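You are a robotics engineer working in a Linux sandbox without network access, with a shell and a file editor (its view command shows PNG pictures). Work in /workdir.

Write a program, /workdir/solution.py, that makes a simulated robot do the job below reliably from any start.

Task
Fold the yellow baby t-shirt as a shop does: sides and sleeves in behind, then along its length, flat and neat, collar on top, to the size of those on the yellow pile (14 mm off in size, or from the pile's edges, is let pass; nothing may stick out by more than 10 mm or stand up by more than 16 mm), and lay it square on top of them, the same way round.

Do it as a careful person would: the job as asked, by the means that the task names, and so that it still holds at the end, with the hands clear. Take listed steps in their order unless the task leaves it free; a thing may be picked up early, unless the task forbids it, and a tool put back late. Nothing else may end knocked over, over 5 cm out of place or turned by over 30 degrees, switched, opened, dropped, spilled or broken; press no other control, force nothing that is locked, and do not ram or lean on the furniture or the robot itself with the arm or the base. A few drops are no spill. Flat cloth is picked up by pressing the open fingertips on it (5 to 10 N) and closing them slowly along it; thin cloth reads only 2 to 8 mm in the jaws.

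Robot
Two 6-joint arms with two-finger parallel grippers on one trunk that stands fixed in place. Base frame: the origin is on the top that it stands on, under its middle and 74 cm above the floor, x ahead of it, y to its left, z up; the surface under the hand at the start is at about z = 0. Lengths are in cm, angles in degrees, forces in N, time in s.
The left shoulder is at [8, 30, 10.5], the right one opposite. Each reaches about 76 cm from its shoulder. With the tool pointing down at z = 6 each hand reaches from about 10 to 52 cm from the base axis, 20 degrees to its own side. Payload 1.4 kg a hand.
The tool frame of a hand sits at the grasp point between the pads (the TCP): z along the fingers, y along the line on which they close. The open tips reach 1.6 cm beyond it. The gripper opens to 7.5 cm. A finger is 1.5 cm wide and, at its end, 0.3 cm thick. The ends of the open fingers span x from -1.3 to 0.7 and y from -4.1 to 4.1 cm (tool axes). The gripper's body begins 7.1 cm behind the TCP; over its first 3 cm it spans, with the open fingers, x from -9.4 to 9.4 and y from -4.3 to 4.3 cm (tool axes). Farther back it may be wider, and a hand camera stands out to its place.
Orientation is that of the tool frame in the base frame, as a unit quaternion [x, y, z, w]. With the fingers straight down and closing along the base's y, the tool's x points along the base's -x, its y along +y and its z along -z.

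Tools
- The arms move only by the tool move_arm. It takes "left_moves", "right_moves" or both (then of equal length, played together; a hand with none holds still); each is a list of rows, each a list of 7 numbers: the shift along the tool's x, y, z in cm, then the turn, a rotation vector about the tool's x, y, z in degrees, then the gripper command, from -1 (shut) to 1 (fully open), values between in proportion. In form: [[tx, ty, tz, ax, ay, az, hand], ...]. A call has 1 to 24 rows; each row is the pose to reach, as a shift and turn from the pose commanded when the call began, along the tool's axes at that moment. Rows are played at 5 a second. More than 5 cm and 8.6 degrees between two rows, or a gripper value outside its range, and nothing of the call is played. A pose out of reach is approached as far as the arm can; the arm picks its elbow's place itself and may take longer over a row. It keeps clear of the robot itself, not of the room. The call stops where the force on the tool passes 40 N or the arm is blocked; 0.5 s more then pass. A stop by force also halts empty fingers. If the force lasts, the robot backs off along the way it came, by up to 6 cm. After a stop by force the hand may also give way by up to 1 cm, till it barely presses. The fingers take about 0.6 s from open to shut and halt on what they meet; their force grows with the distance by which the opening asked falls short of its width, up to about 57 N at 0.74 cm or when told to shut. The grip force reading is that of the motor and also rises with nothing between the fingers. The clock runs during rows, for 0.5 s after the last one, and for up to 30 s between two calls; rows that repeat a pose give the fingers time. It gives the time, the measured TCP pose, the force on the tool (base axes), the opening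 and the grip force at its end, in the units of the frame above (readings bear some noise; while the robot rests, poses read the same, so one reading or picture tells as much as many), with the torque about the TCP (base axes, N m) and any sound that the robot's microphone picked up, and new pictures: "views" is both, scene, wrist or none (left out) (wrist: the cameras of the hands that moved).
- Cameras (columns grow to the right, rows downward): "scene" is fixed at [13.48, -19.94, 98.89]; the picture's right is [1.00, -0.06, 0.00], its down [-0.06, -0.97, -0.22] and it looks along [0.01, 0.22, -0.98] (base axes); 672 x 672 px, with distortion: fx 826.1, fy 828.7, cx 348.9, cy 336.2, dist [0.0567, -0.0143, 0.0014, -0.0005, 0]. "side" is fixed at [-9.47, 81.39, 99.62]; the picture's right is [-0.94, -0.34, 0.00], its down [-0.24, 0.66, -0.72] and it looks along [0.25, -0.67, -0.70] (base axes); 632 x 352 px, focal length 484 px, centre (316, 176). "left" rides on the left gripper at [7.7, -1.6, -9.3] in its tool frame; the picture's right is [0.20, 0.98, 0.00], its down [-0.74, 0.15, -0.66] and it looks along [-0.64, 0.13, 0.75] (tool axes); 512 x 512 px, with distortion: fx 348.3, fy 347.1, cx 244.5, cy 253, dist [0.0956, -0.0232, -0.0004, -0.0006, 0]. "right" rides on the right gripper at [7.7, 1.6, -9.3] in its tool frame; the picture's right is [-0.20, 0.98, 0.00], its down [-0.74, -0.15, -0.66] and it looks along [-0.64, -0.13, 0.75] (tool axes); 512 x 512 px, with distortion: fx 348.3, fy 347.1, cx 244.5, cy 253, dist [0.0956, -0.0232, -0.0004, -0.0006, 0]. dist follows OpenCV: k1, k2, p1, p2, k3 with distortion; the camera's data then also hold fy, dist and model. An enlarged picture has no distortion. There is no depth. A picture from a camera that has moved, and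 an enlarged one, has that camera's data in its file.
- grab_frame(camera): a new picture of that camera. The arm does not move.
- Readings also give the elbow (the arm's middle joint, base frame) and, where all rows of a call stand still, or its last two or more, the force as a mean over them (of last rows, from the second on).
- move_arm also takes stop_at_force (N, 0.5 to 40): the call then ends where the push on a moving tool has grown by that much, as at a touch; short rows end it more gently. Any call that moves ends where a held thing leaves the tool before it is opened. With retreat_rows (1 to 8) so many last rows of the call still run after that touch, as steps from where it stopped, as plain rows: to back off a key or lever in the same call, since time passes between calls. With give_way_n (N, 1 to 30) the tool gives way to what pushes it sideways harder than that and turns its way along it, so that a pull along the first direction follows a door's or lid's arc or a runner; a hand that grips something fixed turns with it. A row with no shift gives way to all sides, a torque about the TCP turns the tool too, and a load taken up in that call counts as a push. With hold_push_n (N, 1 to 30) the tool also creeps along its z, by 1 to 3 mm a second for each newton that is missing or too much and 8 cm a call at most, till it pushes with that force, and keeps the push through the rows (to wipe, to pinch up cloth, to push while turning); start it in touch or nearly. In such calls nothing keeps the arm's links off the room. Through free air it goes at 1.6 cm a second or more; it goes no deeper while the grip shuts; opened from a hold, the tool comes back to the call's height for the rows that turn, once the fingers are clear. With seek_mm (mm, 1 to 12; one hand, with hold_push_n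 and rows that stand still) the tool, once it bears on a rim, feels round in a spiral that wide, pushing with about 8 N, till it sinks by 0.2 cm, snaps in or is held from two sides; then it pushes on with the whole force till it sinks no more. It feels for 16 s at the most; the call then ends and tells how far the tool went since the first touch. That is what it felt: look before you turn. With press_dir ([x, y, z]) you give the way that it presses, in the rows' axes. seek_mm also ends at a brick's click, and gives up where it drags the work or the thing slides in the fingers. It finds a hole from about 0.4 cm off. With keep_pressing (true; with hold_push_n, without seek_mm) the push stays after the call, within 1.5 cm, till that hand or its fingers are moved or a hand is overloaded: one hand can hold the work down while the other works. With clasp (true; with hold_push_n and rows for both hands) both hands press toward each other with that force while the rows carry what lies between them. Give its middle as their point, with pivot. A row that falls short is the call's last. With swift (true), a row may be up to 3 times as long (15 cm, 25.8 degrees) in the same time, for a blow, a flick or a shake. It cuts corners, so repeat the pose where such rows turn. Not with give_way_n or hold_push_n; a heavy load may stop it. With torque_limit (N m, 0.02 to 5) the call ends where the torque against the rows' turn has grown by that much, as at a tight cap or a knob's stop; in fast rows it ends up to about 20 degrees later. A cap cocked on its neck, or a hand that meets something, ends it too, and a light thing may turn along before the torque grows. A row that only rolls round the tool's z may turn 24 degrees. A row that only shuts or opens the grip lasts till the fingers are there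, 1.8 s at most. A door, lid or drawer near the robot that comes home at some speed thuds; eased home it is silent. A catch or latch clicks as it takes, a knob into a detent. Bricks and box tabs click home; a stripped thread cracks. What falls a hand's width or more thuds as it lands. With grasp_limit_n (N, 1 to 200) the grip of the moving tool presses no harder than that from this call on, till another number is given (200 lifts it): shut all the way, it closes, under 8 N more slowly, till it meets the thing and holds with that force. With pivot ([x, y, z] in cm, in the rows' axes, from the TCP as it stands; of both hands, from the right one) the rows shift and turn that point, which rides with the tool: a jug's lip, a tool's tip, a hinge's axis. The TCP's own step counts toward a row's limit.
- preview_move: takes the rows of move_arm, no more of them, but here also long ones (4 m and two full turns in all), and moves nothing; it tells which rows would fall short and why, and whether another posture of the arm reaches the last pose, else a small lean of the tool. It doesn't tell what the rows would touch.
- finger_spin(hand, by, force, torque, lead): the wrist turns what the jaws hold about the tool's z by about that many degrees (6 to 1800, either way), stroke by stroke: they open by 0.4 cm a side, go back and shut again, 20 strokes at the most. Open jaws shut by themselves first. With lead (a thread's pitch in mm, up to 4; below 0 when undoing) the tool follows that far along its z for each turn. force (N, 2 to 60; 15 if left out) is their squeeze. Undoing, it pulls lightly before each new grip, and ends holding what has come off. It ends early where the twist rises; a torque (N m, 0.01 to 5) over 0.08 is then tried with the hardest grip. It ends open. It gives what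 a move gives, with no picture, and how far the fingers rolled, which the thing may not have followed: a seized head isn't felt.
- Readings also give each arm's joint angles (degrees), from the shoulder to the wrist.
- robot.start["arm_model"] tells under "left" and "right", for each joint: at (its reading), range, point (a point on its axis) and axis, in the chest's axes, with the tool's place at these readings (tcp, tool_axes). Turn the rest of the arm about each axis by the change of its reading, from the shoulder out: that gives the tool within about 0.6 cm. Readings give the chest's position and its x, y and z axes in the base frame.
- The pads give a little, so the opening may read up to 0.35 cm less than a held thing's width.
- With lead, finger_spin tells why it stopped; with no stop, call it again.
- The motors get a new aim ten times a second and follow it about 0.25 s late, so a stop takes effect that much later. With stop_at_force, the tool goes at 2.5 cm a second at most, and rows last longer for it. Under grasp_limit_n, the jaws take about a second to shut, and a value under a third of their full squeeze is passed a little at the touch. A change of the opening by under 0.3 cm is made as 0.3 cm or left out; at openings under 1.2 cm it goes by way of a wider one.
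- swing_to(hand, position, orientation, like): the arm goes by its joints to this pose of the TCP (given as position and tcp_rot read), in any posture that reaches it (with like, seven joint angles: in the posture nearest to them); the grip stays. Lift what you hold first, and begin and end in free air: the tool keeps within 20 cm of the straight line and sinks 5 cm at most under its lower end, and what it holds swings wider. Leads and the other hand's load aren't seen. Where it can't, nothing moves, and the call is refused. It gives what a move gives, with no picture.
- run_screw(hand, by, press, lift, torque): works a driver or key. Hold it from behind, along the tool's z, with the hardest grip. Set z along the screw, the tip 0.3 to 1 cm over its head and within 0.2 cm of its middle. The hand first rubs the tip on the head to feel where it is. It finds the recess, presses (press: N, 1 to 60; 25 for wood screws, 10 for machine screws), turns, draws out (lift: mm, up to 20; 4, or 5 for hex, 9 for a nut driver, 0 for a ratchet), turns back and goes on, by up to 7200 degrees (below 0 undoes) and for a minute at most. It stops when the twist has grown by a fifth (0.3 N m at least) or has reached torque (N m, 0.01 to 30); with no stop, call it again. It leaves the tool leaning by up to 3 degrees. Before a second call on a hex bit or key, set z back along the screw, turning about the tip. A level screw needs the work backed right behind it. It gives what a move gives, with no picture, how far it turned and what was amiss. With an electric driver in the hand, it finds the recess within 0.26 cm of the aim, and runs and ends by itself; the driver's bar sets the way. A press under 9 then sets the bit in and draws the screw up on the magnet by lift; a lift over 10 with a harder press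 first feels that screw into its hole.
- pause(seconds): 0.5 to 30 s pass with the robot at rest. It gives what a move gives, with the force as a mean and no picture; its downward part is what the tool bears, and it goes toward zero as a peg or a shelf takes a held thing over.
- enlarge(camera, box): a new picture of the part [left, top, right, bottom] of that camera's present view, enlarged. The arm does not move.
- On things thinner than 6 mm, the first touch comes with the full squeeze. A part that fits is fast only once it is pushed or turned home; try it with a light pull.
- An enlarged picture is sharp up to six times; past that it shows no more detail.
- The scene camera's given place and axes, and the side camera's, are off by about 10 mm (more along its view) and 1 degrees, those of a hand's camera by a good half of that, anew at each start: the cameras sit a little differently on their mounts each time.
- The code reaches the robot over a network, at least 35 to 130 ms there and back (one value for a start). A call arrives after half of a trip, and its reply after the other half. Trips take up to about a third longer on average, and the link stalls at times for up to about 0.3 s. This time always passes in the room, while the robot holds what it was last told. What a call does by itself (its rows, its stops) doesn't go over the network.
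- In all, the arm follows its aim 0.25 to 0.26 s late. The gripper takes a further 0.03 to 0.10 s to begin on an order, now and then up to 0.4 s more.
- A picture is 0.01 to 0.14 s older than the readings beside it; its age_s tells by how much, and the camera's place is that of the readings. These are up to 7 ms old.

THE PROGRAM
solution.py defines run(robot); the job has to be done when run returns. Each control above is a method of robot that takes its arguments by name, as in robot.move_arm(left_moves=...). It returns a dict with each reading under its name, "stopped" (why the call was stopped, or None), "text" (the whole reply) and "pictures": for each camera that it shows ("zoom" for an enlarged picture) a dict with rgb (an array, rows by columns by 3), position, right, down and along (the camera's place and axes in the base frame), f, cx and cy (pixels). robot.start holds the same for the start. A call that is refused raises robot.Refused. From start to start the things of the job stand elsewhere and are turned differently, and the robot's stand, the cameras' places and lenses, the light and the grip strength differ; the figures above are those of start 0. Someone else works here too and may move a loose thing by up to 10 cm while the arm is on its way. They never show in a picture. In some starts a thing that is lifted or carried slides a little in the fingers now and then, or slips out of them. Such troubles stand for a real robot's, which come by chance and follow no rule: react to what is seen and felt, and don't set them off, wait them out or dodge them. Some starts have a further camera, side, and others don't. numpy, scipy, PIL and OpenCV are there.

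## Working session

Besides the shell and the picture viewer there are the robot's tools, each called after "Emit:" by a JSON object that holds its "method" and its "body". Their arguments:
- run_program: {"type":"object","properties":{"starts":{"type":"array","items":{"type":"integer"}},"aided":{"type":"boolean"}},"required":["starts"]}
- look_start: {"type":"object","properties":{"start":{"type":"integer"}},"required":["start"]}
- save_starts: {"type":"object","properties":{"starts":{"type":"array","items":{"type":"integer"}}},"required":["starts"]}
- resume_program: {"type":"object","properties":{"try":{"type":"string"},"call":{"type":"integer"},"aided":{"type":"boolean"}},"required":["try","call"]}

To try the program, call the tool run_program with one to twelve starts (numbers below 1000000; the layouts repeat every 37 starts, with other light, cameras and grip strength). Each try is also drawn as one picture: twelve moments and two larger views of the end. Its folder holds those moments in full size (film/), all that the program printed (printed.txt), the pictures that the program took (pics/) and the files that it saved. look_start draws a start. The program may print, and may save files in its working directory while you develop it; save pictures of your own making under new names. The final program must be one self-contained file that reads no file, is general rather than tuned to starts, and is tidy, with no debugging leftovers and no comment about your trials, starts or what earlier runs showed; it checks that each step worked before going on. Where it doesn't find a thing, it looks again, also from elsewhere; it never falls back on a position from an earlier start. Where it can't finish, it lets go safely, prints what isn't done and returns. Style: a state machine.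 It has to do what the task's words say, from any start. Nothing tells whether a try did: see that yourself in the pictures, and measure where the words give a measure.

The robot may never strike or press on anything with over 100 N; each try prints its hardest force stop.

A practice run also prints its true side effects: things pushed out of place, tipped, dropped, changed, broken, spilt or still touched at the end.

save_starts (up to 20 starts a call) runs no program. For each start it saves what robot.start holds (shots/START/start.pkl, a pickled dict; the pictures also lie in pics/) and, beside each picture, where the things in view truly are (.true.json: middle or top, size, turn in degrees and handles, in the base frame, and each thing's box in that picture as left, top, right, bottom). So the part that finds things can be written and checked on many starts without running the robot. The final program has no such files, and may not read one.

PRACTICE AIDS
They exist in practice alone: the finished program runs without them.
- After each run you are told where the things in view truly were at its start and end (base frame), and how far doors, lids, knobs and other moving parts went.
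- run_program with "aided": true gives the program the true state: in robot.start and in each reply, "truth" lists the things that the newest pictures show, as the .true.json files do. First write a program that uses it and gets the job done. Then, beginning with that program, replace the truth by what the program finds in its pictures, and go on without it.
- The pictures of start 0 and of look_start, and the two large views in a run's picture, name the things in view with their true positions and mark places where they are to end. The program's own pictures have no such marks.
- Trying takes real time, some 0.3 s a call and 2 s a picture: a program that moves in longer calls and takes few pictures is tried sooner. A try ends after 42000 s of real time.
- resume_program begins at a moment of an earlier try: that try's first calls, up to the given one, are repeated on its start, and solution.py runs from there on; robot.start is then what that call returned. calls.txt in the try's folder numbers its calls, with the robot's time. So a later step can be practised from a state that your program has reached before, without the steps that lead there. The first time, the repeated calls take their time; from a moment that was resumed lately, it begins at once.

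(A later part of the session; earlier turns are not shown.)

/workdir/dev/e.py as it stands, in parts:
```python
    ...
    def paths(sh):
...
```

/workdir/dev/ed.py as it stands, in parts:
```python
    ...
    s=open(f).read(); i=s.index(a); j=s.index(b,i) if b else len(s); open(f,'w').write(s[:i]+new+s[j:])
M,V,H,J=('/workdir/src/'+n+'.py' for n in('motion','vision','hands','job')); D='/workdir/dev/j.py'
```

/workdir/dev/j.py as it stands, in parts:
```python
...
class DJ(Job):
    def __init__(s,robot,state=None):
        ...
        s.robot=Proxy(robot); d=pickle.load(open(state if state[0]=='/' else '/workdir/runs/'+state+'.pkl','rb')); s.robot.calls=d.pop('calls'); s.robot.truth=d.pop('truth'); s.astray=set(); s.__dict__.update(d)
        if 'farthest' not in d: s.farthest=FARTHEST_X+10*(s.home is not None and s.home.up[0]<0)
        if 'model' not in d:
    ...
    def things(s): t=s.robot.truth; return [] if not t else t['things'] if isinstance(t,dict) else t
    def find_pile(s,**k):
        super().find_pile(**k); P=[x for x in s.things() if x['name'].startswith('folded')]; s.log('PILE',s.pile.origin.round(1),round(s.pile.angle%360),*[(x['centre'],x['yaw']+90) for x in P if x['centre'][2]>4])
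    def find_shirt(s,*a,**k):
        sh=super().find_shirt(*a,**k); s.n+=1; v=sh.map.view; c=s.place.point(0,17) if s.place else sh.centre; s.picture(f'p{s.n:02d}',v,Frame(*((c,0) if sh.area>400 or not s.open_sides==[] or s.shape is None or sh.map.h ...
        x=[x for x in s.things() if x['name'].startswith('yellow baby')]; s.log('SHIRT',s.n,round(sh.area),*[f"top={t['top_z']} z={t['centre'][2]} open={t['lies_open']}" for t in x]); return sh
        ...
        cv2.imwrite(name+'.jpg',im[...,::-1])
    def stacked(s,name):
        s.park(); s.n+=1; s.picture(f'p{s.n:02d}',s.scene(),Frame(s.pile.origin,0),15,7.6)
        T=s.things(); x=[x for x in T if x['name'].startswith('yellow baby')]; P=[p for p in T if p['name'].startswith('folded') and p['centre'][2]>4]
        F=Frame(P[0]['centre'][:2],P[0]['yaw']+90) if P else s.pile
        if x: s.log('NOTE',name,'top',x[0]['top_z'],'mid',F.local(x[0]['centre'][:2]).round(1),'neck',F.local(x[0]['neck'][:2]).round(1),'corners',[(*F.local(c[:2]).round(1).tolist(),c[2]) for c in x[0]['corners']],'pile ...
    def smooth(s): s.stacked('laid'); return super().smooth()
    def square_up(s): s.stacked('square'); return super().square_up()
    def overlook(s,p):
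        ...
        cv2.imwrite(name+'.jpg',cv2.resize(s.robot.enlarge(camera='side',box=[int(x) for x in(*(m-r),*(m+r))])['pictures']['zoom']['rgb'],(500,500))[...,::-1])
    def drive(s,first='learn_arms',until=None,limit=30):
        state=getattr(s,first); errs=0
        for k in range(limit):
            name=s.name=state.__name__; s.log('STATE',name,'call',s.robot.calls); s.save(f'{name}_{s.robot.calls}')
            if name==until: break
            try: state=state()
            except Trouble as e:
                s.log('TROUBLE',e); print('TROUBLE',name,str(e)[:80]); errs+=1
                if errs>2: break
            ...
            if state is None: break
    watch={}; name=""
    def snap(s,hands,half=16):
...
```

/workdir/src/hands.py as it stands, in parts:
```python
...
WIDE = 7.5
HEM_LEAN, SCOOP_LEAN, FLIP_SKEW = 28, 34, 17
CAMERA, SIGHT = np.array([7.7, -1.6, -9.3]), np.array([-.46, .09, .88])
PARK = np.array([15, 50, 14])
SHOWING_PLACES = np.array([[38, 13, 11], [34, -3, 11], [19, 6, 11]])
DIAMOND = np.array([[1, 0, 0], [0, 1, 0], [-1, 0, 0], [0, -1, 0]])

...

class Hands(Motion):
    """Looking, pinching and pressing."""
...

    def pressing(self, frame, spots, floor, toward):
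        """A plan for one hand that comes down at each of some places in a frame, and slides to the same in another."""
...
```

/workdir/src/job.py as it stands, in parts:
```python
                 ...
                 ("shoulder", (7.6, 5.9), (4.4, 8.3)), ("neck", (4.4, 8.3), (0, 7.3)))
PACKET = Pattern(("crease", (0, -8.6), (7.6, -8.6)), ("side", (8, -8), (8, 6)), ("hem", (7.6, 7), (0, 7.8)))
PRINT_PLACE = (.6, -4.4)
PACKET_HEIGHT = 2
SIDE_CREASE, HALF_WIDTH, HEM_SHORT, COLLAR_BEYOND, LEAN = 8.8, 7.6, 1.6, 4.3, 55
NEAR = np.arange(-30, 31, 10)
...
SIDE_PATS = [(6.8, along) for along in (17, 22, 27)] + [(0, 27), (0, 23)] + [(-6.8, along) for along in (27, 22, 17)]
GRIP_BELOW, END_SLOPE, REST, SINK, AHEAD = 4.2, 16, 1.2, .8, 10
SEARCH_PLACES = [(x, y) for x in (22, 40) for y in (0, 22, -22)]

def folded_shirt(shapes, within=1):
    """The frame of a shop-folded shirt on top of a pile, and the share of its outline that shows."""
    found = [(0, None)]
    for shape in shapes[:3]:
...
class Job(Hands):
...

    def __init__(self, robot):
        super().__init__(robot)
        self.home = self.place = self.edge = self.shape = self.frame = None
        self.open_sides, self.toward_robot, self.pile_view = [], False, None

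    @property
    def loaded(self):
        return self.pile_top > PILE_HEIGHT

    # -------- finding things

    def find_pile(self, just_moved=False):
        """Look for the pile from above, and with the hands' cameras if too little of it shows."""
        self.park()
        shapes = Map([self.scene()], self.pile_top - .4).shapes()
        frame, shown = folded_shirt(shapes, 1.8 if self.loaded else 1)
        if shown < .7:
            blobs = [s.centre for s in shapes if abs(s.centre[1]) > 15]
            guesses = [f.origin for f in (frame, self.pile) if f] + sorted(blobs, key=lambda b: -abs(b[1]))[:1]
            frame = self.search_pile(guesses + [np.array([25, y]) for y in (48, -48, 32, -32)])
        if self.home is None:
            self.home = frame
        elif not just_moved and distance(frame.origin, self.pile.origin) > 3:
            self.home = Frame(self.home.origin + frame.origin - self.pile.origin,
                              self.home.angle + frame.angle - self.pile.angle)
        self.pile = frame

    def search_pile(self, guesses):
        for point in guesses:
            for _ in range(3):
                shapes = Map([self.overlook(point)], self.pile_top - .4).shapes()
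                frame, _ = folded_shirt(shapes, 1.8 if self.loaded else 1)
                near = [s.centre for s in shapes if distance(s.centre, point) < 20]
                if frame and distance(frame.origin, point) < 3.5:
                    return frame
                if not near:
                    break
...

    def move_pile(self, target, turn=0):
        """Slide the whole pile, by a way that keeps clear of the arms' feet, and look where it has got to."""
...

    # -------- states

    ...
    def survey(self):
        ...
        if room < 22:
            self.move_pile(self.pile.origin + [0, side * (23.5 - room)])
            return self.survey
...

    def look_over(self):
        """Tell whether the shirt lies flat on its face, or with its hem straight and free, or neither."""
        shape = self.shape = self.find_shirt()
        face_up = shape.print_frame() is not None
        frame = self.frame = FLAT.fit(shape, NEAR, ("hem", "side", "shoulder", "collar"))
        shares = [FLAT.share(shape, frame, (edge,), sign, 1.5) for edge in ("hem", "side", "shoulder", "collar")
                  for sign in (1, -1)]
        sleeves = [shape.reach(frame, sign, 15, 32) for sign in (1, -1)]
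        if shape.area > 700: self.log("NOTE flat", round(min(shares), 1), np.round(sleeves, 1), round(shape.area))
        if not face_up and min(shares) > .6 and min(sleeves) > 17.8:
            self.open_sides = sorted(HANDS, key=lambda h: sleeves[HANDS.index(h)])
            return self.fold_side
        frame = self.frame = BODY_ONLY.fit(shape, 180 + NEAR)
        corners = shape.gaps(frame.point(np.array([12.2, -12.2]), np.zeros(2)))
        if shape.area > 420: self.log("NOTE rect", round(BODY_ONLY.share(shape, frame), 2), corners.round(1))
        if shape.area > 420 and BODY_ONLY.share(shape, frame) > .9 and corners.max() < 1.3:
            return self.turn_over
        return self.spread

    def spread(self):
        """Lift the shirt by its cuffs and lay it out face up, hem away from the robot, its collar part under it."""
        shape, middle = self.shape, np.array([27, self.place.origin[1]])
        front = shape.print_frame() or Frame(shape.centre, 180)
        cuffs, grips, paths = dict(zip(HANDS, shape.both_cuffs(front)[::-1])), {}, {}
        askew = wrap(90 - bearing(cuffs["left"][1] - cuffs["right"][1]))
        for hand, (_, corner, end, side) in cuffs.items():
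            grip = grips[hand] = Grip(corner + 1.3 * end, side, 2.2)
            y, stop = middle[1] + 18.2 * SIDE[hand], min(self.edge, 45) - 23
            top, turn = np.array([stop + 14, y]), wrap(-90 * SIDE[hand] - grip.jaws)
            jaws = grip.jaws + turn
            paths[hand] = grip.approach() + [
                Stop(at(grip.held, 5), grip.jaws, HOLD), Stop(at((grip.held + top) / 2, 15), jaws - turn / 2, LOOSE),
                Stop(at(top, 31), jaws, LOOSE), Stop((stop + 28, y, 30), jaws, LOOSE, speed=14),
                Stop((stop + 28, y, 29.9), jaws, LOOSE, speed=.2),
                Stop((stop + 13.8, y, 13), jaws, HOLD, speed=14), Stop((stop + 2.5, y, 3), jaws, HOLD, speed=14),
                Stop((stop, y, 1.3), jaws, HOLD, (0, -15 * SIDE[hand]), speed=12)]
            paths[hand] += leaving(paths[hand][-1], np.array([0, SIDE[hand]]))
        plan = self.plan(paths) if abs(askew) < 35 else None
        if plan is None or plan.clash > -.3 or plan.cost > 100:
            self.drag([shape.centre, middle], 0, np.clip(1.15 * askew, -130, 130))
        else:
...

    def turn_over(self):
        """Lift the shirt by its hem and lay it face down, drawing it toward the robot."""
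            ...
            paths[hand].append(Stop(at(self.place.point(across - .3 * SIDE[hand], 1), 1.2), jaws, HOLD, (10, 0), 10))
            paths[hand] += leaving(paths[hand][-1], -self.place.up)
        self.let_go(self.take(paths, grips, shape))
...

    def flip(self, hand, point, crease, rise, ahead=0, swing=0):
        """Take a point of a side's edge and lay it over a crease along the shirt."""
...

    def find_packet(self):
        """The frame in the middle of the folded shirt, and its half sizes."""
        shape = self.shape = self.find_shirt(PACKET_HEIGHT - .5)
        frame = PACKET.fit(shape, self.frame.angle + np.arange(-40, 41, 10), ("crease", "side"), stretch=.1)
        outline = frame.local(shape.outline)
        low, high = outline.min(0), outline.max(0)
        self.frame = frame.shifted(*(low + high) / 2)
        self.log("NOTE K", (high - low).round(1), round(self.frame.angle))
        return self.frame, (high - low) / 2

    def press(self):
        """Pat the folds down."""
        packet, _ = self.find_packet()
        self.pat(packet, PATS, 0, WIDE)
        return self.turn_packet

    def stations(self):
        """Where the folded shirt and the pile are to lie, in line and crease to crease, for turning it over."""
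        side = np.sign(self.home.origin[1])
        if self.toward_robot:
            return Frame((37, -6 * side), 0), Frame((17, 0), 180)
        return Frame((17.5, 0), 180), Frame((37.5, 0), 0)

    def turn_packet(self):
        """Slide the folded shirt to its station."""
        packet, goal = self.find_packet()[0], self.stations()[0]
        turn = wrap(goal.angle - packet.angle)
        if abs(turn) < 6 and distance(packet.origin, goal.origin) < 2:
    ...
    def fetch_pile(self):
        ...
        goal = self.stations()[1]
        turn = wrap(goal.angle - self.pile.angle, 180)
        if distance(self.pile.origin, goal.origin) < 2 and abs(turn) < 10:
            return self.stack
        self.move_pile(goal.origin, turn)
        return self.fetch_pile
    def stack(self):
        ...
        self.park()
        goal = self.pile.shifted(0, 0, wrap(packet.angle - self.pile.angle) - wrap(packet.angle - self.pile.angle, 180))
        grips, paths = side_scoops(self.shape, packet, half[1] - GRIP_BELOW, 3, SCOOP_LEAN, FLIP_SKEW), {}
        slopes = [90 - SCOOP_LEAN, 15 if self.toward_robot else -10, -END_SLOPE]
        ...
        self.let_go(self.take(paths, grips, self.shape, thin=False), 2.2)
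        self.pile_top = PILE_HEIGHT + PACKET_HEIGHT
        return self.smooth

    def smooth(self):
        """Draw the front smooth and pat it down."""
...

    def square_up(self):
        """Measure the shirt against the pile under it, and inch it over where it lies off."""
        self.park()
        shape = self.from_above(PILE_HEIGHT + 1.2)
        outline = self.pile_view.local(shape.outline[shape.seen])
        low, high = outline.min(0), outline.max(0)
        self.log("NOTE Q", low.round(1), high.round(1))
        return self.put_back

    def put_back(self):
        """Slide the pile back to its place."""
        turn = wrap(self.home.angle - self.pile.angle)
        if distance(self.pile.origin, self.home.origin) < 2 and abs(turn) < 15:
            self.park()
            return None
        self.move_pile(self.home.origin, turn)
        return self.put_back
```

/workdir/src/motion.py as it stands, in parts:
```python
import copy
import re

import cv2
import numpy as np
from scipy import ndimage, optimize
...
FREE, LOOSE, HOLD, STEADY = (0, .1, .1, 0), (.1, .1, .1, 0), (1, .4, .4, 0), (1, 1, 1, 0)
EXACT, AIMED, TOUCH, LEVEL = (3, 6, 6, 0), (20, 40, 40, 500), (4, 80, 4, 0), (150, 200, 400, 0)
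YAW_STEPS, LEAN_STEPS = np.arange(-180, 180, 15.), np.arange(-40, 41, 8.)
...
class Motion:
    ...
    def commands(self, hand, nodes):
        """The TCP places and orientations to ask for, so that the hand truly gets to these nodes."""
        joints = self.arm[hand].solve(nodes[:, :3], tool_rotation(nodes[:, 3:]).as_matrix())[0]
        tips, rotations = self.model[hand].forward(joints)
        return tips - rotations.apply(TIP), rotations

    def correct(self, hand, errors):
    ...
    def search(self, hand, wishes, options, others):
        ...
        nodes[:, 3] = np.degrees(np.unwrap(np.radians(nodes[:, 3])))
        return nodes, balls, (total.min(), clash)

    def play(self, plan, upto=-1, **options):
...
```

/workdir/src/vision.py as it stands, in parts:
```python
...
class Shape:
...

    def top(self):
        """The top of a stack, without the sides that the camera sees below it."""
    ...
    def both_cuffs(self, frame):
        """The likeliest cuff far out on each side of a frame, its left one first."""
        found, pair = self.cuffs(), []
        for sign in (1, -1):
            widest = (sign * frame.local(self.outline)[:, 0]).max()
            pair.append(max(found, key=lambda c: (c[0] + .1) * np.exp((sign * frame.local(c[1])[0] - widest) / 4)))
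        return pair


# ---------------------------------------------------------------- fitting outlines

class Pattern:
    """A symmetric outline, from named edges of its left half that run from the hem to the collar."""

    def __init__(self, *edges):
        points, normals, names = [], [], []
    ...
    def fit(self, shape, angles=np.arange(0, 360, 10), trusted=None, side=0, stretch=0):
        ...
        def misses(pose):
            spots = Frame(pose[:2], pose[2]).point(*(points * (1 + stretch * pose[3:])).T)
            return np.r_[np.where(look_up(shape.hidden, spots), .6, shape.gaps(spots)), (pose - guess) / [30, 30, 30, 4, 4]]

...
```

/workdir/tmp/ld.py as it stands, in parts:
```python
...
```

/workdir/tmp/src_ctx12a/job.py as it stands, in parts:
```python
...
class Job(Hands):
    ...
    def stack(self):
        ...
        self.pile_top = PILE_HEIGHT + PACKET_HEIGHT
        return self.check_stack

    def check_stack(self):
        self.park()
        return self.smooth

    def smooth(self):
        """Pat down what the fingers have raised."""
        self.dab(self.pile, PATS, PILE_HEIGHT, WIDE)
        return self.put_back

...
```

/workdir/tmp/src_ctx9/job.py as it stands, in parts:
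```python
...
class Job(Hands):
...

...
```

View /workdir/tmp/a.jpg

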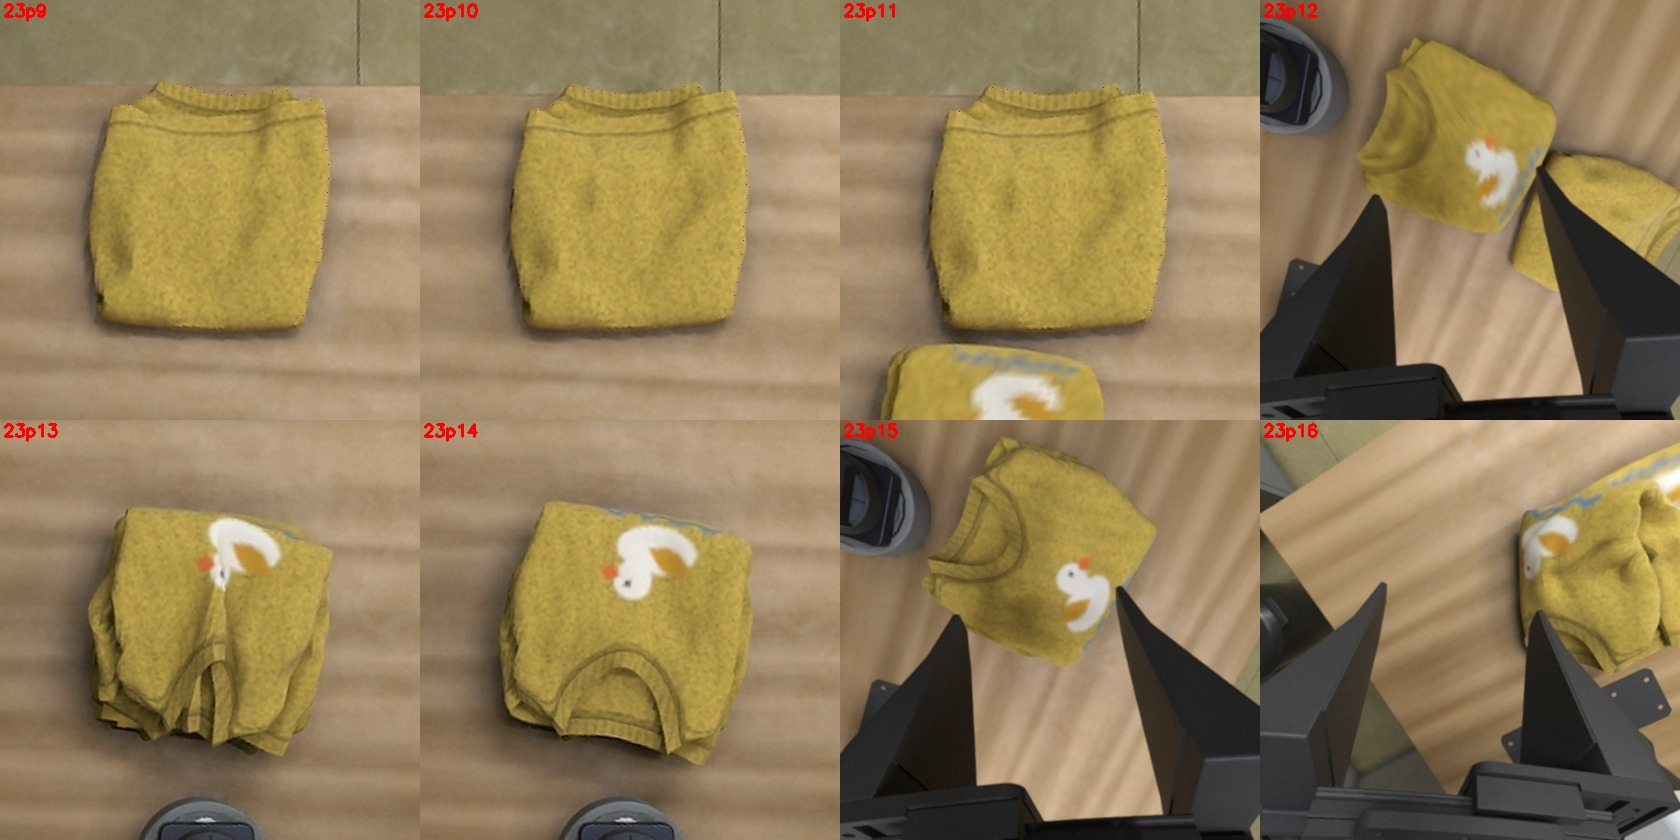

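```bash
cd /workdir && cp -r src tmp/src_113 && cat > tmp/e1.py <<'E'
import sys; sys.path.insert(0,'/workdir/dev')
from ed import *
# ---- motion
sub(M,"import copy\nimport re\n","import copy\nimport itertools\nimport re\nfrom collections import Counter\n")
sub(M,"""        return nodes, balls, (total.min(), clash)
""","""        joints = self.arm[hand].solve(nodes[:, :3], tool_rotation(nodes[:, 3:]).as_matrix())[0]
        unwinds = np.abs(np.diff(joints, axis=0)).max() > 140
        return nodes, balls, (total.min() + 1e3 * unwinds, 99 if unwinds else clash)
""")
sub(M,"EXACT, AIMED, TOUCH, LEVEL = (3, 6, 6, 0), (20, 40, 40, 500), (4, 80, 4, 0), (150, 200, 400, 0)",
"EXACT, AIMED, TOUCH = (3, 6, 6, 0), (20, 40, 40, 500), (4, 80, 4, 0)\nLEVEL, SQUARE = (150, 200, 400, 0), (150, 200, 15, 0)")
# ---- vision
sub(V,"(points * (1 + stretch * pose[3:])).T)\n            return np.r_[np.where(look_up(shape.hidden, spots), .6, shape.gaps(spots)), (pose - guess) / [30, 30, 30, 4, 4]]",
"(points * (1 + stretch * np.tanh(pose[3:]))).T)\n            return np.r_[np.where(look_up(shape.hidden, spots), .6, shape.gaps(spots)),\n                         (pose - guess) / [30, 30, 30, 2, 2]]")
sub(V,"""    def top(self):""","""    def box(self, angle, spread=8):
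        \"\"\"The middle and the half sizes of the tightest box round the cloth, turned up to spread from an angle.\"\"\"
        frames = [Frame(self.centre, angle + turn) for turn in np.arange(-spread, spread + .1, .5)]
        bounds = np.percentile([frame.local(self.outline) for frame in frames], (2, 98), axis=1)
        best = np.argmin((bounds[1] - bounds[0]).sum(1))
        outline = frames[best].local(self.outline)
        return frames[best].shifted(*(outline.min(0) + outline.max(0)) / 2), np.ptp(outline, axis=0) / 2

    def top(self):""")
sub(V,"""        return pair

""","""        return pair

    def other_cuff_line(self, tried):
        \"\"\"The direction between the likeliest two cuffs that do not lie along a direction tried before.\"\"\"
        pairs = [((a[0] + .1) * (b[0] + .1) * np.exp(min(distance(a[1], b[1]), 38) / 8), bearing(a[1] - b[1]))
                 for a, b in itertools.combinations(self.cuffs(), 2)]
        return max((p for p in pairs if abs(wrap(p[1] - tried, 180)) > 20), default=(0, tried + 90))[1]

""")
sub(V,"""        found, pair = self.cuffs(), []
""","""        found, pair = self.cuffs(), []
        if not found:
            raise Trouble("the shirt shows no corner")
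""")
# ---- hands
sub(H,"HEM_LEAN, SCOOP_LEAN, FLIP_SKEW = 28, 34, 17","SCOOP_LEAN, PUSH_LEAN, FLIP_SKEW = 34, 32, 17")
sub(H,"""class Hands(Motion):""","""def pushed(frame, side, push):
    \"\"\"The frames that a pile goes through when it is pushed toward one side: so far, aslant, and in two bends.\"\"\"
    length, slant, *bends = push
    turns = np.repeat(bends, 4) * length / 8
    angles = frame.angle + np.cumsum(turns)
    places = frame.origin + np.cumsum(heading(angles - turns / 2 + side + slant), 0) * length / 8
    return [frame] + [Frame(*pose) for pose in zip(places, angles)]


def first_pushes(start, goal, farthest):
    \"\"\"Ways to begin pushing a pile to a goal, clear of the robot's feet, best first: (side, frames).\"\"\"
    def misses(pushes, sides):
        frame, terms = start, []
        for side, push in zip(sides, pushes.reshape(2, 4)):
            frames = pushed(frame, side, push)
            feet = np.array([np.linalg.norm(np.maximum(np.abs(f.local(FEET[:, :2])) - PILE_HALF, 0), axis=1) for f in frames])
            hand = np.array([f.origin - 17 * heading(f.angle + side) for f in frames])
            room = np.c_[np.linalg.norm(hand[:, None] - FEET[:, :2], axis=-1) - FEET[:, 2] - 5, farthest - 5 - hand[:, 0]]
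            terms += [np.maximum(FEET[:, 2] + 1 - feet, 0).ravel(), np.minimum(room, 0).ravel() * min(push[0], 3) / 6,
                      push / [30, 30, 4, 4]]
            frame = frames[-1]
        return np.concatenate([frame.origin - goal.origin, [wrap(frame.angle - goal.angle) / 4], *terms])

    routes = []
    for sides in itertools.permutations((0, 90, 180, 270), 2):
        lengths = [np.clip((goal.origin - start.origin) @ heading(start.angle + side), 2, 60) for side in sides]
        fit = optimize.least_squares(misses, np.c_[lengths, np.zeros((2, 3))].ravel(), args=(sides,), max_nfev=15,
                                     bounds=([0, -10, -1.3, -1.3] * 2, [70, 10, 1.3, 1.3] * 2), x_scale=[5, 5, .5, .5] * 2)
        if fit.x[0] > 1:
            routes.append((fit.cost - .01 * fit.x[0], sides[0], pushed(start, sides[0], fit.x[:4])))
    return [route[1:] for route in sorted(routes, key=lambda route: route[0])]


class Hands(Motion):""")
sub(H,"DIAMOND = ","# Circles (x, y, radius) round the feet of the camera's pole and of the arms.\nFEET = np.array([[0, 0, 6.5], [6, 30, 7.5], [6, -30, 7.5], [8, 21.5, 2.5], [8, -21.5, 2.5], [8, 38.5, 2.5], [8, -38.5, 2.5]])\nDIAMOND = ")
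between(H,"    def pressing(self",None,'''    def push(self, side, frames):
        """Push a pile through the first of some frames by its lowest shirt, with two fingertips; returns the last."""
        ways = [heading(frame.angle + side) for frame in frames]
        behind = PILE_HALF[1 - side // 90 % 2] + .9

        def stop(i, back, height, firm, speed):
            return Stop(at(frames[i].origin - (behind + back) * ways[i], height), frames[i].angle + side + 90, firm,
                        PUSH_LEAN * ways[i], speed)

        for last in range(len(frames) - 1, 1, -2):
            if last > 2 and distance(frames[0].origin, frames[last].origin) > 32:
                continue
            path = [stop(0, 5, 15, FREE, 22), stop(0, 4.5, 7, SQUARE, 22), stop(0, 3.5, 1.2, SQUARE, 12),
                    *(stop(i, 0, 1.2, SQUARE, 7) for i in range(last + 1)),
                    stop(last, 3.5, 1.6, SQUARE, 10), stop(last, 5, 8, EXACT, 22), stop(last, 5, 14, HOLD, 22)]
            plan = min((self.plan({h: path}) for h in HANDS), key=lambda plan: plan.cost)
            if plan.clash < 0 and plan.cost < 250:
                self.play(plan, opening=WIDE)
                return frames[last]
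        return None

    def pressing(self, frame, spots, floor):
        """A plan for one hand that comes down at each of some places in a frame."""
        hand = min(HANDS, key=lambda h: abs(distance(self.arm[h].base, frame.point(*np.mean(spots, 0))) - 30))
        path = [Stop(at(frame.point(*spots[0]), floor + 8), frame.angle + 90)]
        for spot in spots:
            path += [Stop(at(frame.point(*spot), floor + height), frame.angle + 90, TOUCH, speed=speed)
                     for height, speed in ((4.5, 22), (0, 10), (-.05, 3), (4.5, 22))]
        return self.plan({hand: path})

    def pat(self, frame, spots, floor, opening):
        """Press cloth flat with two fingertips."""
        self.play(self.pressing(frame, spots, floor), opening=opening)

    def stretch(self, frame, spots, floor):
        """Draw slack out of cloth by spreading two pressing fingertips on it."""
        plan = self.pressing(frame, spots, floor)
        for i in range(len(spots)):
            self.play(plan, 4 * i + 2, opening=4.2)
            self.shift({h: (0, 0, 0) for h in plan.nodes}, rows=2, opening=WIDE, over=2)
            self.play(plan, 4 * i + 4)

    def holding(self):
        return [h for h in HANDS if self.grip[h] < .5 and self.opening(h) > EMPTY]

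    def set_down(self, place):
        """Lower any cloth that hangs from the fingers onto the table, let go, and lift the hands off it."""
        if aloft := [h for h in self.holding() if self.aim[h][2] > 4]:
            ends = {h: np.clip(place, (20, -10), (34, 10)) + (0, 10 * SIDE[h] * (len(aloft) - 1)) for h in aloft}
            self.shift({h: (0, 0, 0) for h in HANDS if h not in aloft} or {"left": (0, 0, 0)}, opening=None)
            self.go({h: [Stop(at(end + (4, 0), 20)), Stop(at(end, 3), None, FREE, speed=12)] for h, end in ends.items()})
        self.shift({h: (0, 0, 0) for h in HANDS}, rows=2, opening=2.5)
        if low := [h for h in HANDS if self.aim[h][2] < 12]:
            self.shift({h: np.r_[-2.5 * np.sin(np.radians(self.aim[h][4:])), 1] for h in low}, rows=2)
            self.shift({h: (0, 0, 4) for h in low}, rows=2)
''')
sub(H,'''            self.shift({h: (0, 0, 0) for h in HANDS if h not in aloft} or {"left": (0, 0, 0)}, opening=None)
            self.go({h: [Stop(at(end + (4, 0), 20)), Stop(at(end, 3), None, FREE, speed=12)] for h, end in ends.items()})
''','''            paths = {h: [Stop(at(end + (4, 0), 20)), Stop(at(end, 3), speed=12)] for h, end in ends.items()}
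            self.go({h: paths.get(h, [Stop(PARK * [1, SIDE[h], 1])] * 2) for h in HANDS})
''')
E
python3 tmp/e1.py
```

```text
(no output)
```

```bash
cd /workdir && cat > tmp/e2.py <<'E'
import sys; sys.path.insert(0,'/workdir/dev')
from ed import *
sub(V,"""        bounds = np.percentile([frame.local(self.outline) for frame in frames], (2, 98), axis=1)
        best = np.argmin((bounds[1] - bounds[0]).sum(1))
""","""        low, high = np.percentile([frame.local(self.outline) for frame in frames], (2, 98), axis=1)
        best = np.argmin((np.maximum(high - low - 2 * PILE_HALF + 2.5, 0) ** 2).sum(1))
""")
sub(V,"def box(self, angle, spread=8):","def box(self, angle, spread):")
between(J,"PACKET = Pattern","PRINT_PLACE","BODY = (\"hem\", \"side\", \"shoulder\", \"collar\")\n".replace("BODY","BODY_EDGES"))
sub(J,"SIDE_CREASE, HALF_WIDTH, HEM_SHORT, COLLAR_BEYOND, LEAN = 8.8, 7.6, 1.6, 4.3, 55",
"SIDE_CREASE, HALF_WIDTH, TAPER, HEM_SHORT, HEM_LEAN = 8.6, 7.6, 3, 1.6, 55\nHEM_SCOOPS = ((28, 0), (30, -12), (24, -8))")
sub(J,"GRIP_BELOW, END_SLOPE, REST, SINK, AHEAD = 4.2, 16, 1.2, .8, 10","GRIP_BELOW, GRIP_DEPTH, END_SLOPE, REST, SINK, AHEAD, ONWARD = 4.2, 2.5, 16, 1.2, .8, 10, .4")
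sub(J,"""

def folded_shirt(""","""# The state that looks again after each state that ran into trouble.
LOOK_AGAIN = {"spread": "look_over", "turn_over": "look_over", "draw_sleeves": "look_over", "fold_side": "check_sides",
              "press_sides": "check_sides", "fold_length": "check_length", "stack": "check_stack",
              "take_off": "check_stack"}
MOST_VISITS, MOST_FRESH_STARTS, MOST_TROUBLES_IN_A_STATE = 30, 4, 3


class Spoiled(Trouble):
    \"\"\"The folding has to begin anew.\"\"\"


def folded_shirt(""")
between(J,"    def __init__(self, robot):","    @property",'''    def __init__(self, robot):
        super().__init__(robot)
        self.home = self.place = self.edge = self.shape = self.frame = self.pile_view = self.cuff_line = None
        self.fold_order, self.sides_folded, self.strokes, self.toward_robot, self.just_spread = HANDS, 0, 0, False, False
        self.visits, self.troubles = Counter(), Counter()

    def work(self):
        state = self.learn_arms
        while state:
            state = self.step(state)

    def step(self, state):
        """Run one state. After trouble let go and look again; if that does not help, begin anew or give up."""
        name = state.__name__
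        self.visits[name] += 1
        if self.visits[name] > MOST_VISITS:
            return self.give_up
        try:
            return state()
        except Trouble as trouble:
            print(f"{name}: {trouble}")
            self.log("TROUBLE", trouble)
            self.troubles[name] += 1
            self.recover()
            if not isinstance(trouble, Spoiled) and self.troubles[name] <= MOST_TROUBLES_IN_A_STATE:
                return getattr(self, LOOK_AGAIN.get(name, name))
            return self.give_up if self.place is None or name in ("put_back", "finish") else self.start_over

    def recover(self):
        for place in (self.shape.centre if self.shape else (27, 0), (27, 0)):
            try:
                return self.set_down(place)
            except Trouble as trouble:
                print(f"letting go: {trouble}")

''')
between(J,"    def move_pile","    # -------- states",'''    def find_packet(self):
        """The frame in the middle of the shirt once it is folded, and its half sizes."""
        self.shape = self.find_shirt(PACKET_HEIGHT - .5)
        self.frame, half = self.shape.box(self.frame.angle, 40)
        self.log("NOTE K", (2 * half).round(1), round(self.frame.angle))
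        if np.abs(half - PILE_HALF).max() > 1.3:
            raise Spoiled("the folded shirt measures {:.1f} by {:.1f} cm".format(*2 * half))
        return self.frame, half

    def drag_pile(self, target, turn=0):
        """Slide the bare pile, by a way that keeps clear of the arms' feet, and look where it has got to."""
        pile, self.pile = self.pile, None
        (x, y), way = pile.origin, [pile.origin, target]
        if abs(y) > 15 > abs(target[1]):
            way[1:1] = np.array([(max(x, 24), np.clip(y, -38, 38)), (24, 26 * np.sign(y)), (18, 11 * np.sign(y))]
                                if target[0] < 23 else [(target[0] + 1, np.clip(y, -23, 23))])
        elif distance(*way) < abs(turn) / 3:
            way[1:1] = [target + (0, np.sign(self.home.origin[1]) * np.clip(abs(turn) / 4, 4, 10))]
        way[-1] = target + 1.5 * unit(target - way[-2])
        try:
            self.drag(way, PILE_HEIGHT - 1, 1.5 * turn)
        finally:
            self.pile = Frame(target, pile.angle + turn)
            self.pile_moved = True
        self.find_pile()

''')
sub(J,"def find_pile(self, just_moved=False):","def find_pile(self):")
sub(J,"elif not just_moved and","elif not self.pile_moved and")
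sub(J,"        self.pile = frame\n","        self.pile, self.pile_moved = frame, False\n")
sub(J,"        self.visits, self.troubles = Counter(), Counter()","        self.pile_moved, self.stacked, self.visits, self.troubles = False, False, Counter(), Counter()")
sub(J,"self.move_pile(self.pile.origin + [0","self.drag_pile(self.pile.origin + [0")
between(J,"    def look_over","    def turn_over",'''    def look_over(self):
        """Tell whether the shirt lies flat on its face, or with its hem straight and free, or neither."""
        shape = self.shape = self.find_shirt()
        frame = self.frame = FLAT.fit(shape, NEAR, BODY_EDGES)
        hem, side, shoulder, collar = (min(FLAT.share(shape, frame, (edge,), sign, 1.5) for sign in (1, -1))
                                       for edge in BODY_EDGES)
        sleeves = {h: shape.reach(frame, SIDE[h], 15, 32) for h in HANDS}
        if shape.area > 780: self.log("NOTE flat", np.round([hem, side, shoulder, collar], 1), np.round(list(sleeves.values()), 1), round(shape.area))
        if shape.print_frame() is None and min(hem, side, collar) > .55 and min(sleeves.values()) > 15:
            if self.strokes and shoulder > .6 and min(sleeves.values()) > (17.3 if self.strokes > 1 else 18.6):
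                self.fold_order, self.sides_folded = sorted(HANDS, key=sleeves.get), 0
                return self.fold_side
            if self.strokes < 2:
                return self.draw_sleeves
        self.strokes = 0
        frame = self.frame = BODY_ONLY.fit(shape, 180 + NEAR)
        share, corners = BODY_ONLY.share(shape, frame), shape.gaps(frame.point(np.array([12.2, -12.2]), np.zeros(2)))
        if shape.area > 420: self.log("NOTE rect", round(share, 2), corners.round(1))
        if self.just_spread and (share < .8 or corners.max() > 5):
            self.cuff_line = shape.other_cuff_line(90)
        self.just_spread = False
        return self.turn_over if shape.area > 420 and share > .9 and corners.max() < 1.3 else self.spread

    def hang(self, hand, half, jaws):
        """Stops that hold a cuff up until the shirt hangs still, and then lay it down toward the robot."""
        y, stop = self.place.origin[1] + half * SIDE[hand], min(self.edge, 45) - 23
        path = [Stop((stop + 14, y, 31), jaws, LOOSE), Stop((stop + 28, y, 30), jaws, LOOSE, speed=14),
                Stop((stop + 28, y, 29.9), jaws, LOOSE, speed=.2),
                Stop((stop + 13.8, y, 13), jaws, HOLD, speed=14), Stop((stop + 2.5, y, 3), jaws, HOLD, speed=14),
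                Stop((stop, y, 1.3), jaws, HOLD, (0, -15 * SIDE[hand]), speed=12)]
        return path + leaving(path[-1], np.array([0, SIDE[hand]]))

    def spread(self):
        """Lift the shirt by its cuffs and lay it out face up, hem away from the robot; turn it first if need be."""
        shape, doubtful = self.shape, self.cuff_line is not None
        front = shape.print_frame() or Frame(shape.centre, 180)
        if doubtful:
            front = Frame(shape.centre, front.angle + wrap(self.cuff_line + 90 - front.angle, 180))
        cuffs, grips, paths, jaws = dict(zip(HANDS, shape.both_cuffs(front)[::-1])), {}, {}, {}
        askew = wrap(90 - bearing(cuffs["left"][1] - cuffs["right"][1]))
        for hand, (_, corner, end, side) in cuffs.items():
            grip = grips[hand] = Grip(corner + 1.3 * end, side, 2.2)
            jaws[hand] = grip.jaws + wrap(-90 * SIDE[hand] - grip.jaws)
            hanging = self.hang(hand, 18.2, jaws[hand])
            paths[hand] = grip.approach() + [
                Stop(at(grip.held, 5), grip.jaws, HOLD),
                Stop(at((grip.held + hanging[0].tip[:2]) / 2, 15), (grip.jaws + jaws[hand]) / 2, LOOSE)] + hanging
        plan = self.plan(paths) if abs(askew) < 35 else None
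        if plan is None or plan.clash > -.3 or plan.cost > 100:
            turn = np.clip(askew, -113, 113)
            self.drag([shape.centre, np.array([27, self.place.origin[1]])], 0, 1.15 * turn)
            if doubtful:
                self.cuff_line = 90 - askew + turn
            return self.look_over
        self.cuff_line, self.just_spread = None, True
        plan = self.take(paths, grips, shape)
        try:
            self.play(plan, 4, **({"stop_at_force": 22} if doubtful else {}))
        except Trouble:
            if len(self.holding()) < 2:
                raise
            half = np.clip(distance(self.tip("left"), self.tip("right")) / 2 - 1, 9, 18.2)
            self.log("NOTE taut", round(half, 1))
            plan = self.plan({h: self.hang(h, half, jaws[h]) for h in HANDS})
        self.let_go(plan, 2.5)
        return self.look_over

''')
sub(J,"paths[hand] += leaving(paths[hand][-1], -self.place.up)","paths[hand] += leaving(paths[hand][-1], -1.9 * self.place.up)")
between(J,"    def flip(self","    def stations",'''    def draw_sleeves(self):
        """Stroke both sleeves outward at once, which draws them and the shoulders flat."""
        frame, paths = self.frame, {}
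        cloth = frame.local(GRID[self.shape.mask])
        for hand in HANDS:
            out, jaws = SIDE[hand] * cloth[:, 0], frame.angle + 20 * SIDE[hand]
            across, along = cloth[out > out.max() - 3.5].mean(0)
            start, end = frame.point(SIDE[hand] * max(abs(across) - 1.5, 14.3), along), frame.point(SIDE[hand] * 18.8, 23.8)
            paths[hand] = [Stop(at(start, 8), jaws), Stop(at(start, 3.5), jaws, TOUCH, speed=14),
                           Stop(at(start, -.5), jaws, TOUCH, speed=8), Stop(at(end, -.5), jaws, TOUCH, speed=5),
                           Stop(at(end, 7), jaws, HOLD)]
        self.strokes += 1
        plan = self.plan(paths)
        self.play(plan, 1, opening=2.6)
        self.confirm(self.shape)
        self.play(plan)
        return self.look_over

    def fold_side(self):
        """Fold one side and its sleeve onto the back, by the cuff; the crease runs a little inward toward the hem."""
        hand, frame, crease = self.fold_order[self.sides_folded], self.frame, SIDE_CREASE
        if self.sides_folded:
            crease += np.clip(HALF_WIDTH - self.shape.reach(frame, -SIDE[hand], 16, 28), -1, 1)
        cuff = self.shape.farthest(SIDE[hand] * frame.left)
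        grip, (across, along) = Grip(cuff, -SIDE[hand] * frame.left), frame.local(cuff)
        target = frame.point(2 * SIDE[hand] * crease - across, along + TAPER)
        way = unit(target - cuff)
        path = grip.approach() + arc(cuff + .8 * way, target - .8 * way, grip.jaws, 1.1, 1, -3.3 * frame.up, 15)
        self.let_go(self.take({hand: path + leaving(path[-1], way)}, {hand: grip}, self.shape))
        return self.check_sides

    def check_sides(self):
        """Tell by the shirt's width how many sides are folded, and measure how far those reach."""
        shape = self.shape = self.find_shirt(.7)
        width = np.ptp(shape.outline @ self.frame.left)
        self.sides_folded = int(width < 33) + int(width < 22)
        if not self.sides_folded:
            return self.look_over
        if self.sides_folded == 1:
            self.frame = FLAT.fit(shape, NEAR, BODY_EDGES, SIDE[self.fold_order[1]])
        else:
            self.frame = STRIP.fit(shape, NEAR, stretch=.2)
        for hand in self.fold_order[:self.sides_folded]:
            self.log("NOTE", hand[0], np.round([shape.reach(self.frame, SIDE[hand], a, a + 5) for a in (0, 8, 16, 21, 26)], 1))
            hem, upper = (shape.reach(self.frame, SIDE[hand], *part) for part in ((0, 8), (14, 31)))
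            if not (4.5 < hem < 11.5 and 6 < upper < 10) or np.ptp(shape.outline @ self.frame.up) < SHIRT_LENGTH - 2.5:
                raise Spoiled(f"the {hand} side is not folded straight")
        return self.fold_side if self.sides_folded == 1 else self.press_sides

    def press_sides(self):
        """Pat the side folds and the sleeves down, so that they keep their place."""
        self.pat(self.frame, SIDE_PATS, 0, 2.6)
        return self.fold_length

    def fold_length(self):
        """Take the hem by both sides and lay it on the shoulders."""
        shape = self.shape = self.find_shirt(.7)
        strip = STRIP.fit(shape, NEAR, stretch=.2)
        top, ways = strip.local(shape.outline)[:, 1].max(), []
        self.frame = strip.shifted(0, top - PILE_HALF[1])
        for lean, skew in HEM_SCOOPS:
            grips, paths = side_scoops(shape, strip, 2, 1.8, lean, skew), {}
            half = distance(grips["left"].shut, grips["right"].shut) / 2
            for hand, grip in grips.items():
                end, inward = strip.point(SIDE[hand] * min(half, 6.4), top - HEM_SHORT - 2), -SIDE[hand] * strip.left
                paths[hand] = grip.approach(2.5) + [Stop(at(grip.shut, 1), grip.jaws, STEADY, grip.lean, speed=9)]
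                paths[hand] += arc(grip.shut, end, grip.jaws, .6, 2.6, lean=HEM_LEAN * inward, roll=180 * SIDE[hand])
                paths[hand] += leaving(paths[hand][-1], -2.2 * inward)
            plan = self.plan_grips(paths, grips, 3)
            self.log("hem", lean, skew, round(plan.cost), round(plan.clash, 1))
            ways.append((plan.cost + 3 * abs(skew) + 100 * max(plan.clash, 0), paths, grips))
        self.let_go(self.take(*min(ways, key=lambda way: way[0])[1:], shape, thin=False))
        return self.check_length

    def check_length(self):
        """Tell whether the hem has been folded over."""
        self.shape = self.find_shirt(.7)
        return self.check_sides if np.ptp(self.shape.outline @ self.frame.up) > SHIRT_LENGTH - 3 else self.press

    def press(self):
        """Pat the folds down."""
        self.pat(self.find_packet()[0], PATS, 0, WIDE)
        return self.turn_packet

''')
sub(J,"self.move_pile(goal.origin, turn)","self.drag_pile(goal.origin, turn)")
sub(J,"half[1] - GRIP_BELOW, 3, SCOOP_LEAN","half[1] - GRIP_BELOW, GRIP_DEPTH, SCOOP_LEAN")
sub(J,"goal = self.pile.shifted(0, 0, wrap(packet.angle - self.pile.angle) - wrap(packet.angle - self.pile.angle, 180))",
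      "goal = self.pile.shifted(0, ONWARD, 180)")
sub(J,"turn = wrap(goal.angle - self.pile.angle, 180)","turn = wrap(goal.angle - self.pile.angle)")
between(J,"        self.pile_top = PILE_HEIGHT + PACKET_HEIGHT\n","    def smooth",'''        return self.check_stack

    def check_stack(self):
        """Tell whether the shirt is on the pile or still on the table."""
        self.park()
        beside = Map([self.scene().blank(self.pile, PILE_HALF + 2.5, PILE_HEIGHT + 3)], 1).shapes()
        self.pile_top = PILE_HEIGHT + (0 if beside else PACKET_HEIGHT)
        return self.turn_packet if beside else self.smooth

''')
between(J,"    def square_up",None,'''    def square_up(self):
        """Measure the shirt against the pile under it."""
        self.park()
        shape = self.from_above(PILE_HEIGHT + 1.2)
        outline = Frame(self.pile_view.origin, self.pile.angle).local(shape.outline[shape.seen])
        low, high = outline.min(0), outline.max(0)
        self.log("NOTE Q", low.round(1), high.round(1))
        self.stacked = True
        return self.put_back

    def put_back(self):
        """Push the pile back to its place, one push at a time."""
        if self.pile_moved:
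            reckoned = self.pile
            self.find_pile()
            self.log("NOTE B", reckoned.local(self.pile.origin).round(1), round(wrap(self.pile.angle - reckoned.angle)))
            if self.loaded and distance(self.pile.origin, reckoned.origin) < 2.5 and abs(wrap(self.pile.angle - reckoned.angle)) < 15:
                self.pile = Frame((self.pile.origin + reckoned.origin) / 2, reckoned.angle)
        if distance(self.pile.origin, self.home.origin) < 2.2 and abs(wrap(self.home.angle - self.pile.angle)) < 12:
            return self.finish if self.stacked else self.survey
        pile, self.pile, self.pile_moved = self.pile, None, True
        try:
            for side, frames in first_pushes(pile, self.home, self.farthest)[:5]:
                if reached := self.push(side, frames):
                    pile = reached
                    return self.put_back
        finally:
            self.pile = pile
        raise Trouble("the pile cannot be pushed toward its place")

    def finish(self):
        """Hold the hands clear."""
        self.go({h: [Stop(CLEAR * [1, SIDE[h], 1])] for h in HANDS}, opening=WIDE)

    def start_over(self):
        """Clear the table for folding the shirt anew."""
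        if self.visits["start_over"] > MOST_FRESH_STARTS:
            return self.give_up
        self.troubles.clear()
        self.strokes, self.just_spread, self.cuff_line = 0, True, None
        return self.put_back if abs(self.pile.origin[1]) < 15 else self.survey

    def give_up(self):
        """Put the pile back if that can be done, and say what is left."""
        try:
            for _ in range(6 if self.home else 0):
                if self.put_back() != self.put_back:
                    break
            self.finish()
        except Trouble as trouble:
            print(f"Not done: the pile may be out of its place ({trouble}).")
        if not self.stacked:
            print("Not done: the shirt does not lie folded and square on the pile.")


def run(robot):
    Job(robot).work()
''')
sub(H,"PARK = np.array([15, 50, 14])","PARK, CLEAR = np.array([15, 50, 14]), np.array([38, 14, 22])")
# ---- harness
between(D,"    def drive","    watch={}",'''    def drive(s,first='learn_arms',until=None,limit=30):
        state=getattr(s,first)
        for k in range(limit):
            name=s.name=state.__name__; s.log('STATE',name,'call',s.robot.calls); s.save(f'{name}_{s.robot.calls}')
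            if name==until or (until and name in until.split()) or sum(s.troubles.values())>4: break
            state=s.step(state)
            if state is None: break
''')
sub(D,"        if 'farthest' not in d:","""        for k,v in dict(cuff_line=None,fold_order=HANDS,sides_folded=0,strokes=0,just_spread=False,pile_moved=False,stacked=False,visits=Counter(),troubles=Counter(),top=None).items(): s.__dict__.setdefault(k,v)
        if 'farthest' not in d:""")
sub(D,"def stacked(s,name):","def report(s,name):")
sub(D,"s.stacked('laid')","s.report('laid')"); sub(D,"s.stacked('square')","s.report('square')")
sub(D,"not s.open_sides==[] or ","")
sub(D,"def find_pile(s,**k):\n        super().find_pile(**k); P=[x for x in s.things() if x['name'].startswith('folded')];","top=None\n    def find_pile(s):\n        super().find_pile(); P=[x for x in s.things() if x['name'].startswith('folded')]; s.top=next((Frame(x['centre'][:2],x['yaw']+90) for x in P if x['centre'][2]>4),None);")
between(D,"        F=Frame(P[0]","    def smooth","""        F=Frame(P[0]['centre'][:2],P[0]['yaw']+90) if P else s.top or s.pile
        if x: s.log('NOTE',name,'top',x[0]['top_z'],'mid',F.local(x[0]['centre'][:2]).round(1),'neck',F.local(x[0]['neck'][:2]).round(1),'c',*[str(F.local(c[:2]).round(1).tolist()).replace(' ','') for c in x[0]['corners']],'P' if P else 'p',F.local(s.pile.origin).round(1),round(wrap(s.pile.angle-F.angle)))
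    def finish(s): s.report('end'); return super().finish()
""")
E
python3 tmp/e2.py && cat > tmp/d1.py <<'E'
from ld import *
for n in('113_start28/fold_length_117','113_start31/fold_length_135','113_start23/fold_length_103','113_start33/fold_length_110','113_start27/fold_length_127'):
    b=load(n); sh=b.shape; b.find_shirt=lambda *a:sh; b.confirm=lambda s:0; b.park()
    try: b.fold_length()
    except Trouble as e: print(e)
    print(n,[l.strip() for l in open('log.txt') if l.startswith('hem') or 'plan' in l])
E
cd tmp/dry && PYTHONPATH=$PYTHONPATH:/workdir/tmp python3 ../d1.py
```

```text
no clear path for the arms
113_start28/fold_length_117 ['plan cost=1 clash=-2.0', 'hem 28 0 1062 99', 'hem 30 -12 1063 99', 'hem 24 -8 1072 99', 'plan cost=1062 clash=99.0']
no clear path for the arms
113_start31/fold_length_135 ['plan cost=1 clash=-1.5', 'hem 28 0 1087 99', 'hem 30 -12 2104 99', 'hem 24 -8 96 1.5', 'plan cost=96 clash=1.5']
113_start23/fold_length_103 ['plan cost=1 clash=-1.3', 'hem 28 0 16 -0.9', 'hem 30 -12 27 -0.3', 'hem 24 -8 29 -0.1', 'plan cost=16 clash=-0.9', 'plan cost=5 clash=-0.9']
113_start33/fold_length_110 ['plan cost=1 clash=-1.6', 'hem 28 0 15 -0.5', 'hem 30 -12 25 0.2', 'hem 24 -8 34 0.5', 'plan cost=15 clash=-0.5', 'plan cost=8 clash=-0.5']
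no clear path for the arms
113_start27/fold_length_127 ['plan cost=0 clash=-1.4', 'hem 28 0 1066 99', 'hem 30 -12 43 0.8', 'hem 24 -8 39 0.8', 'plan cost=39 clash=0.8']
```

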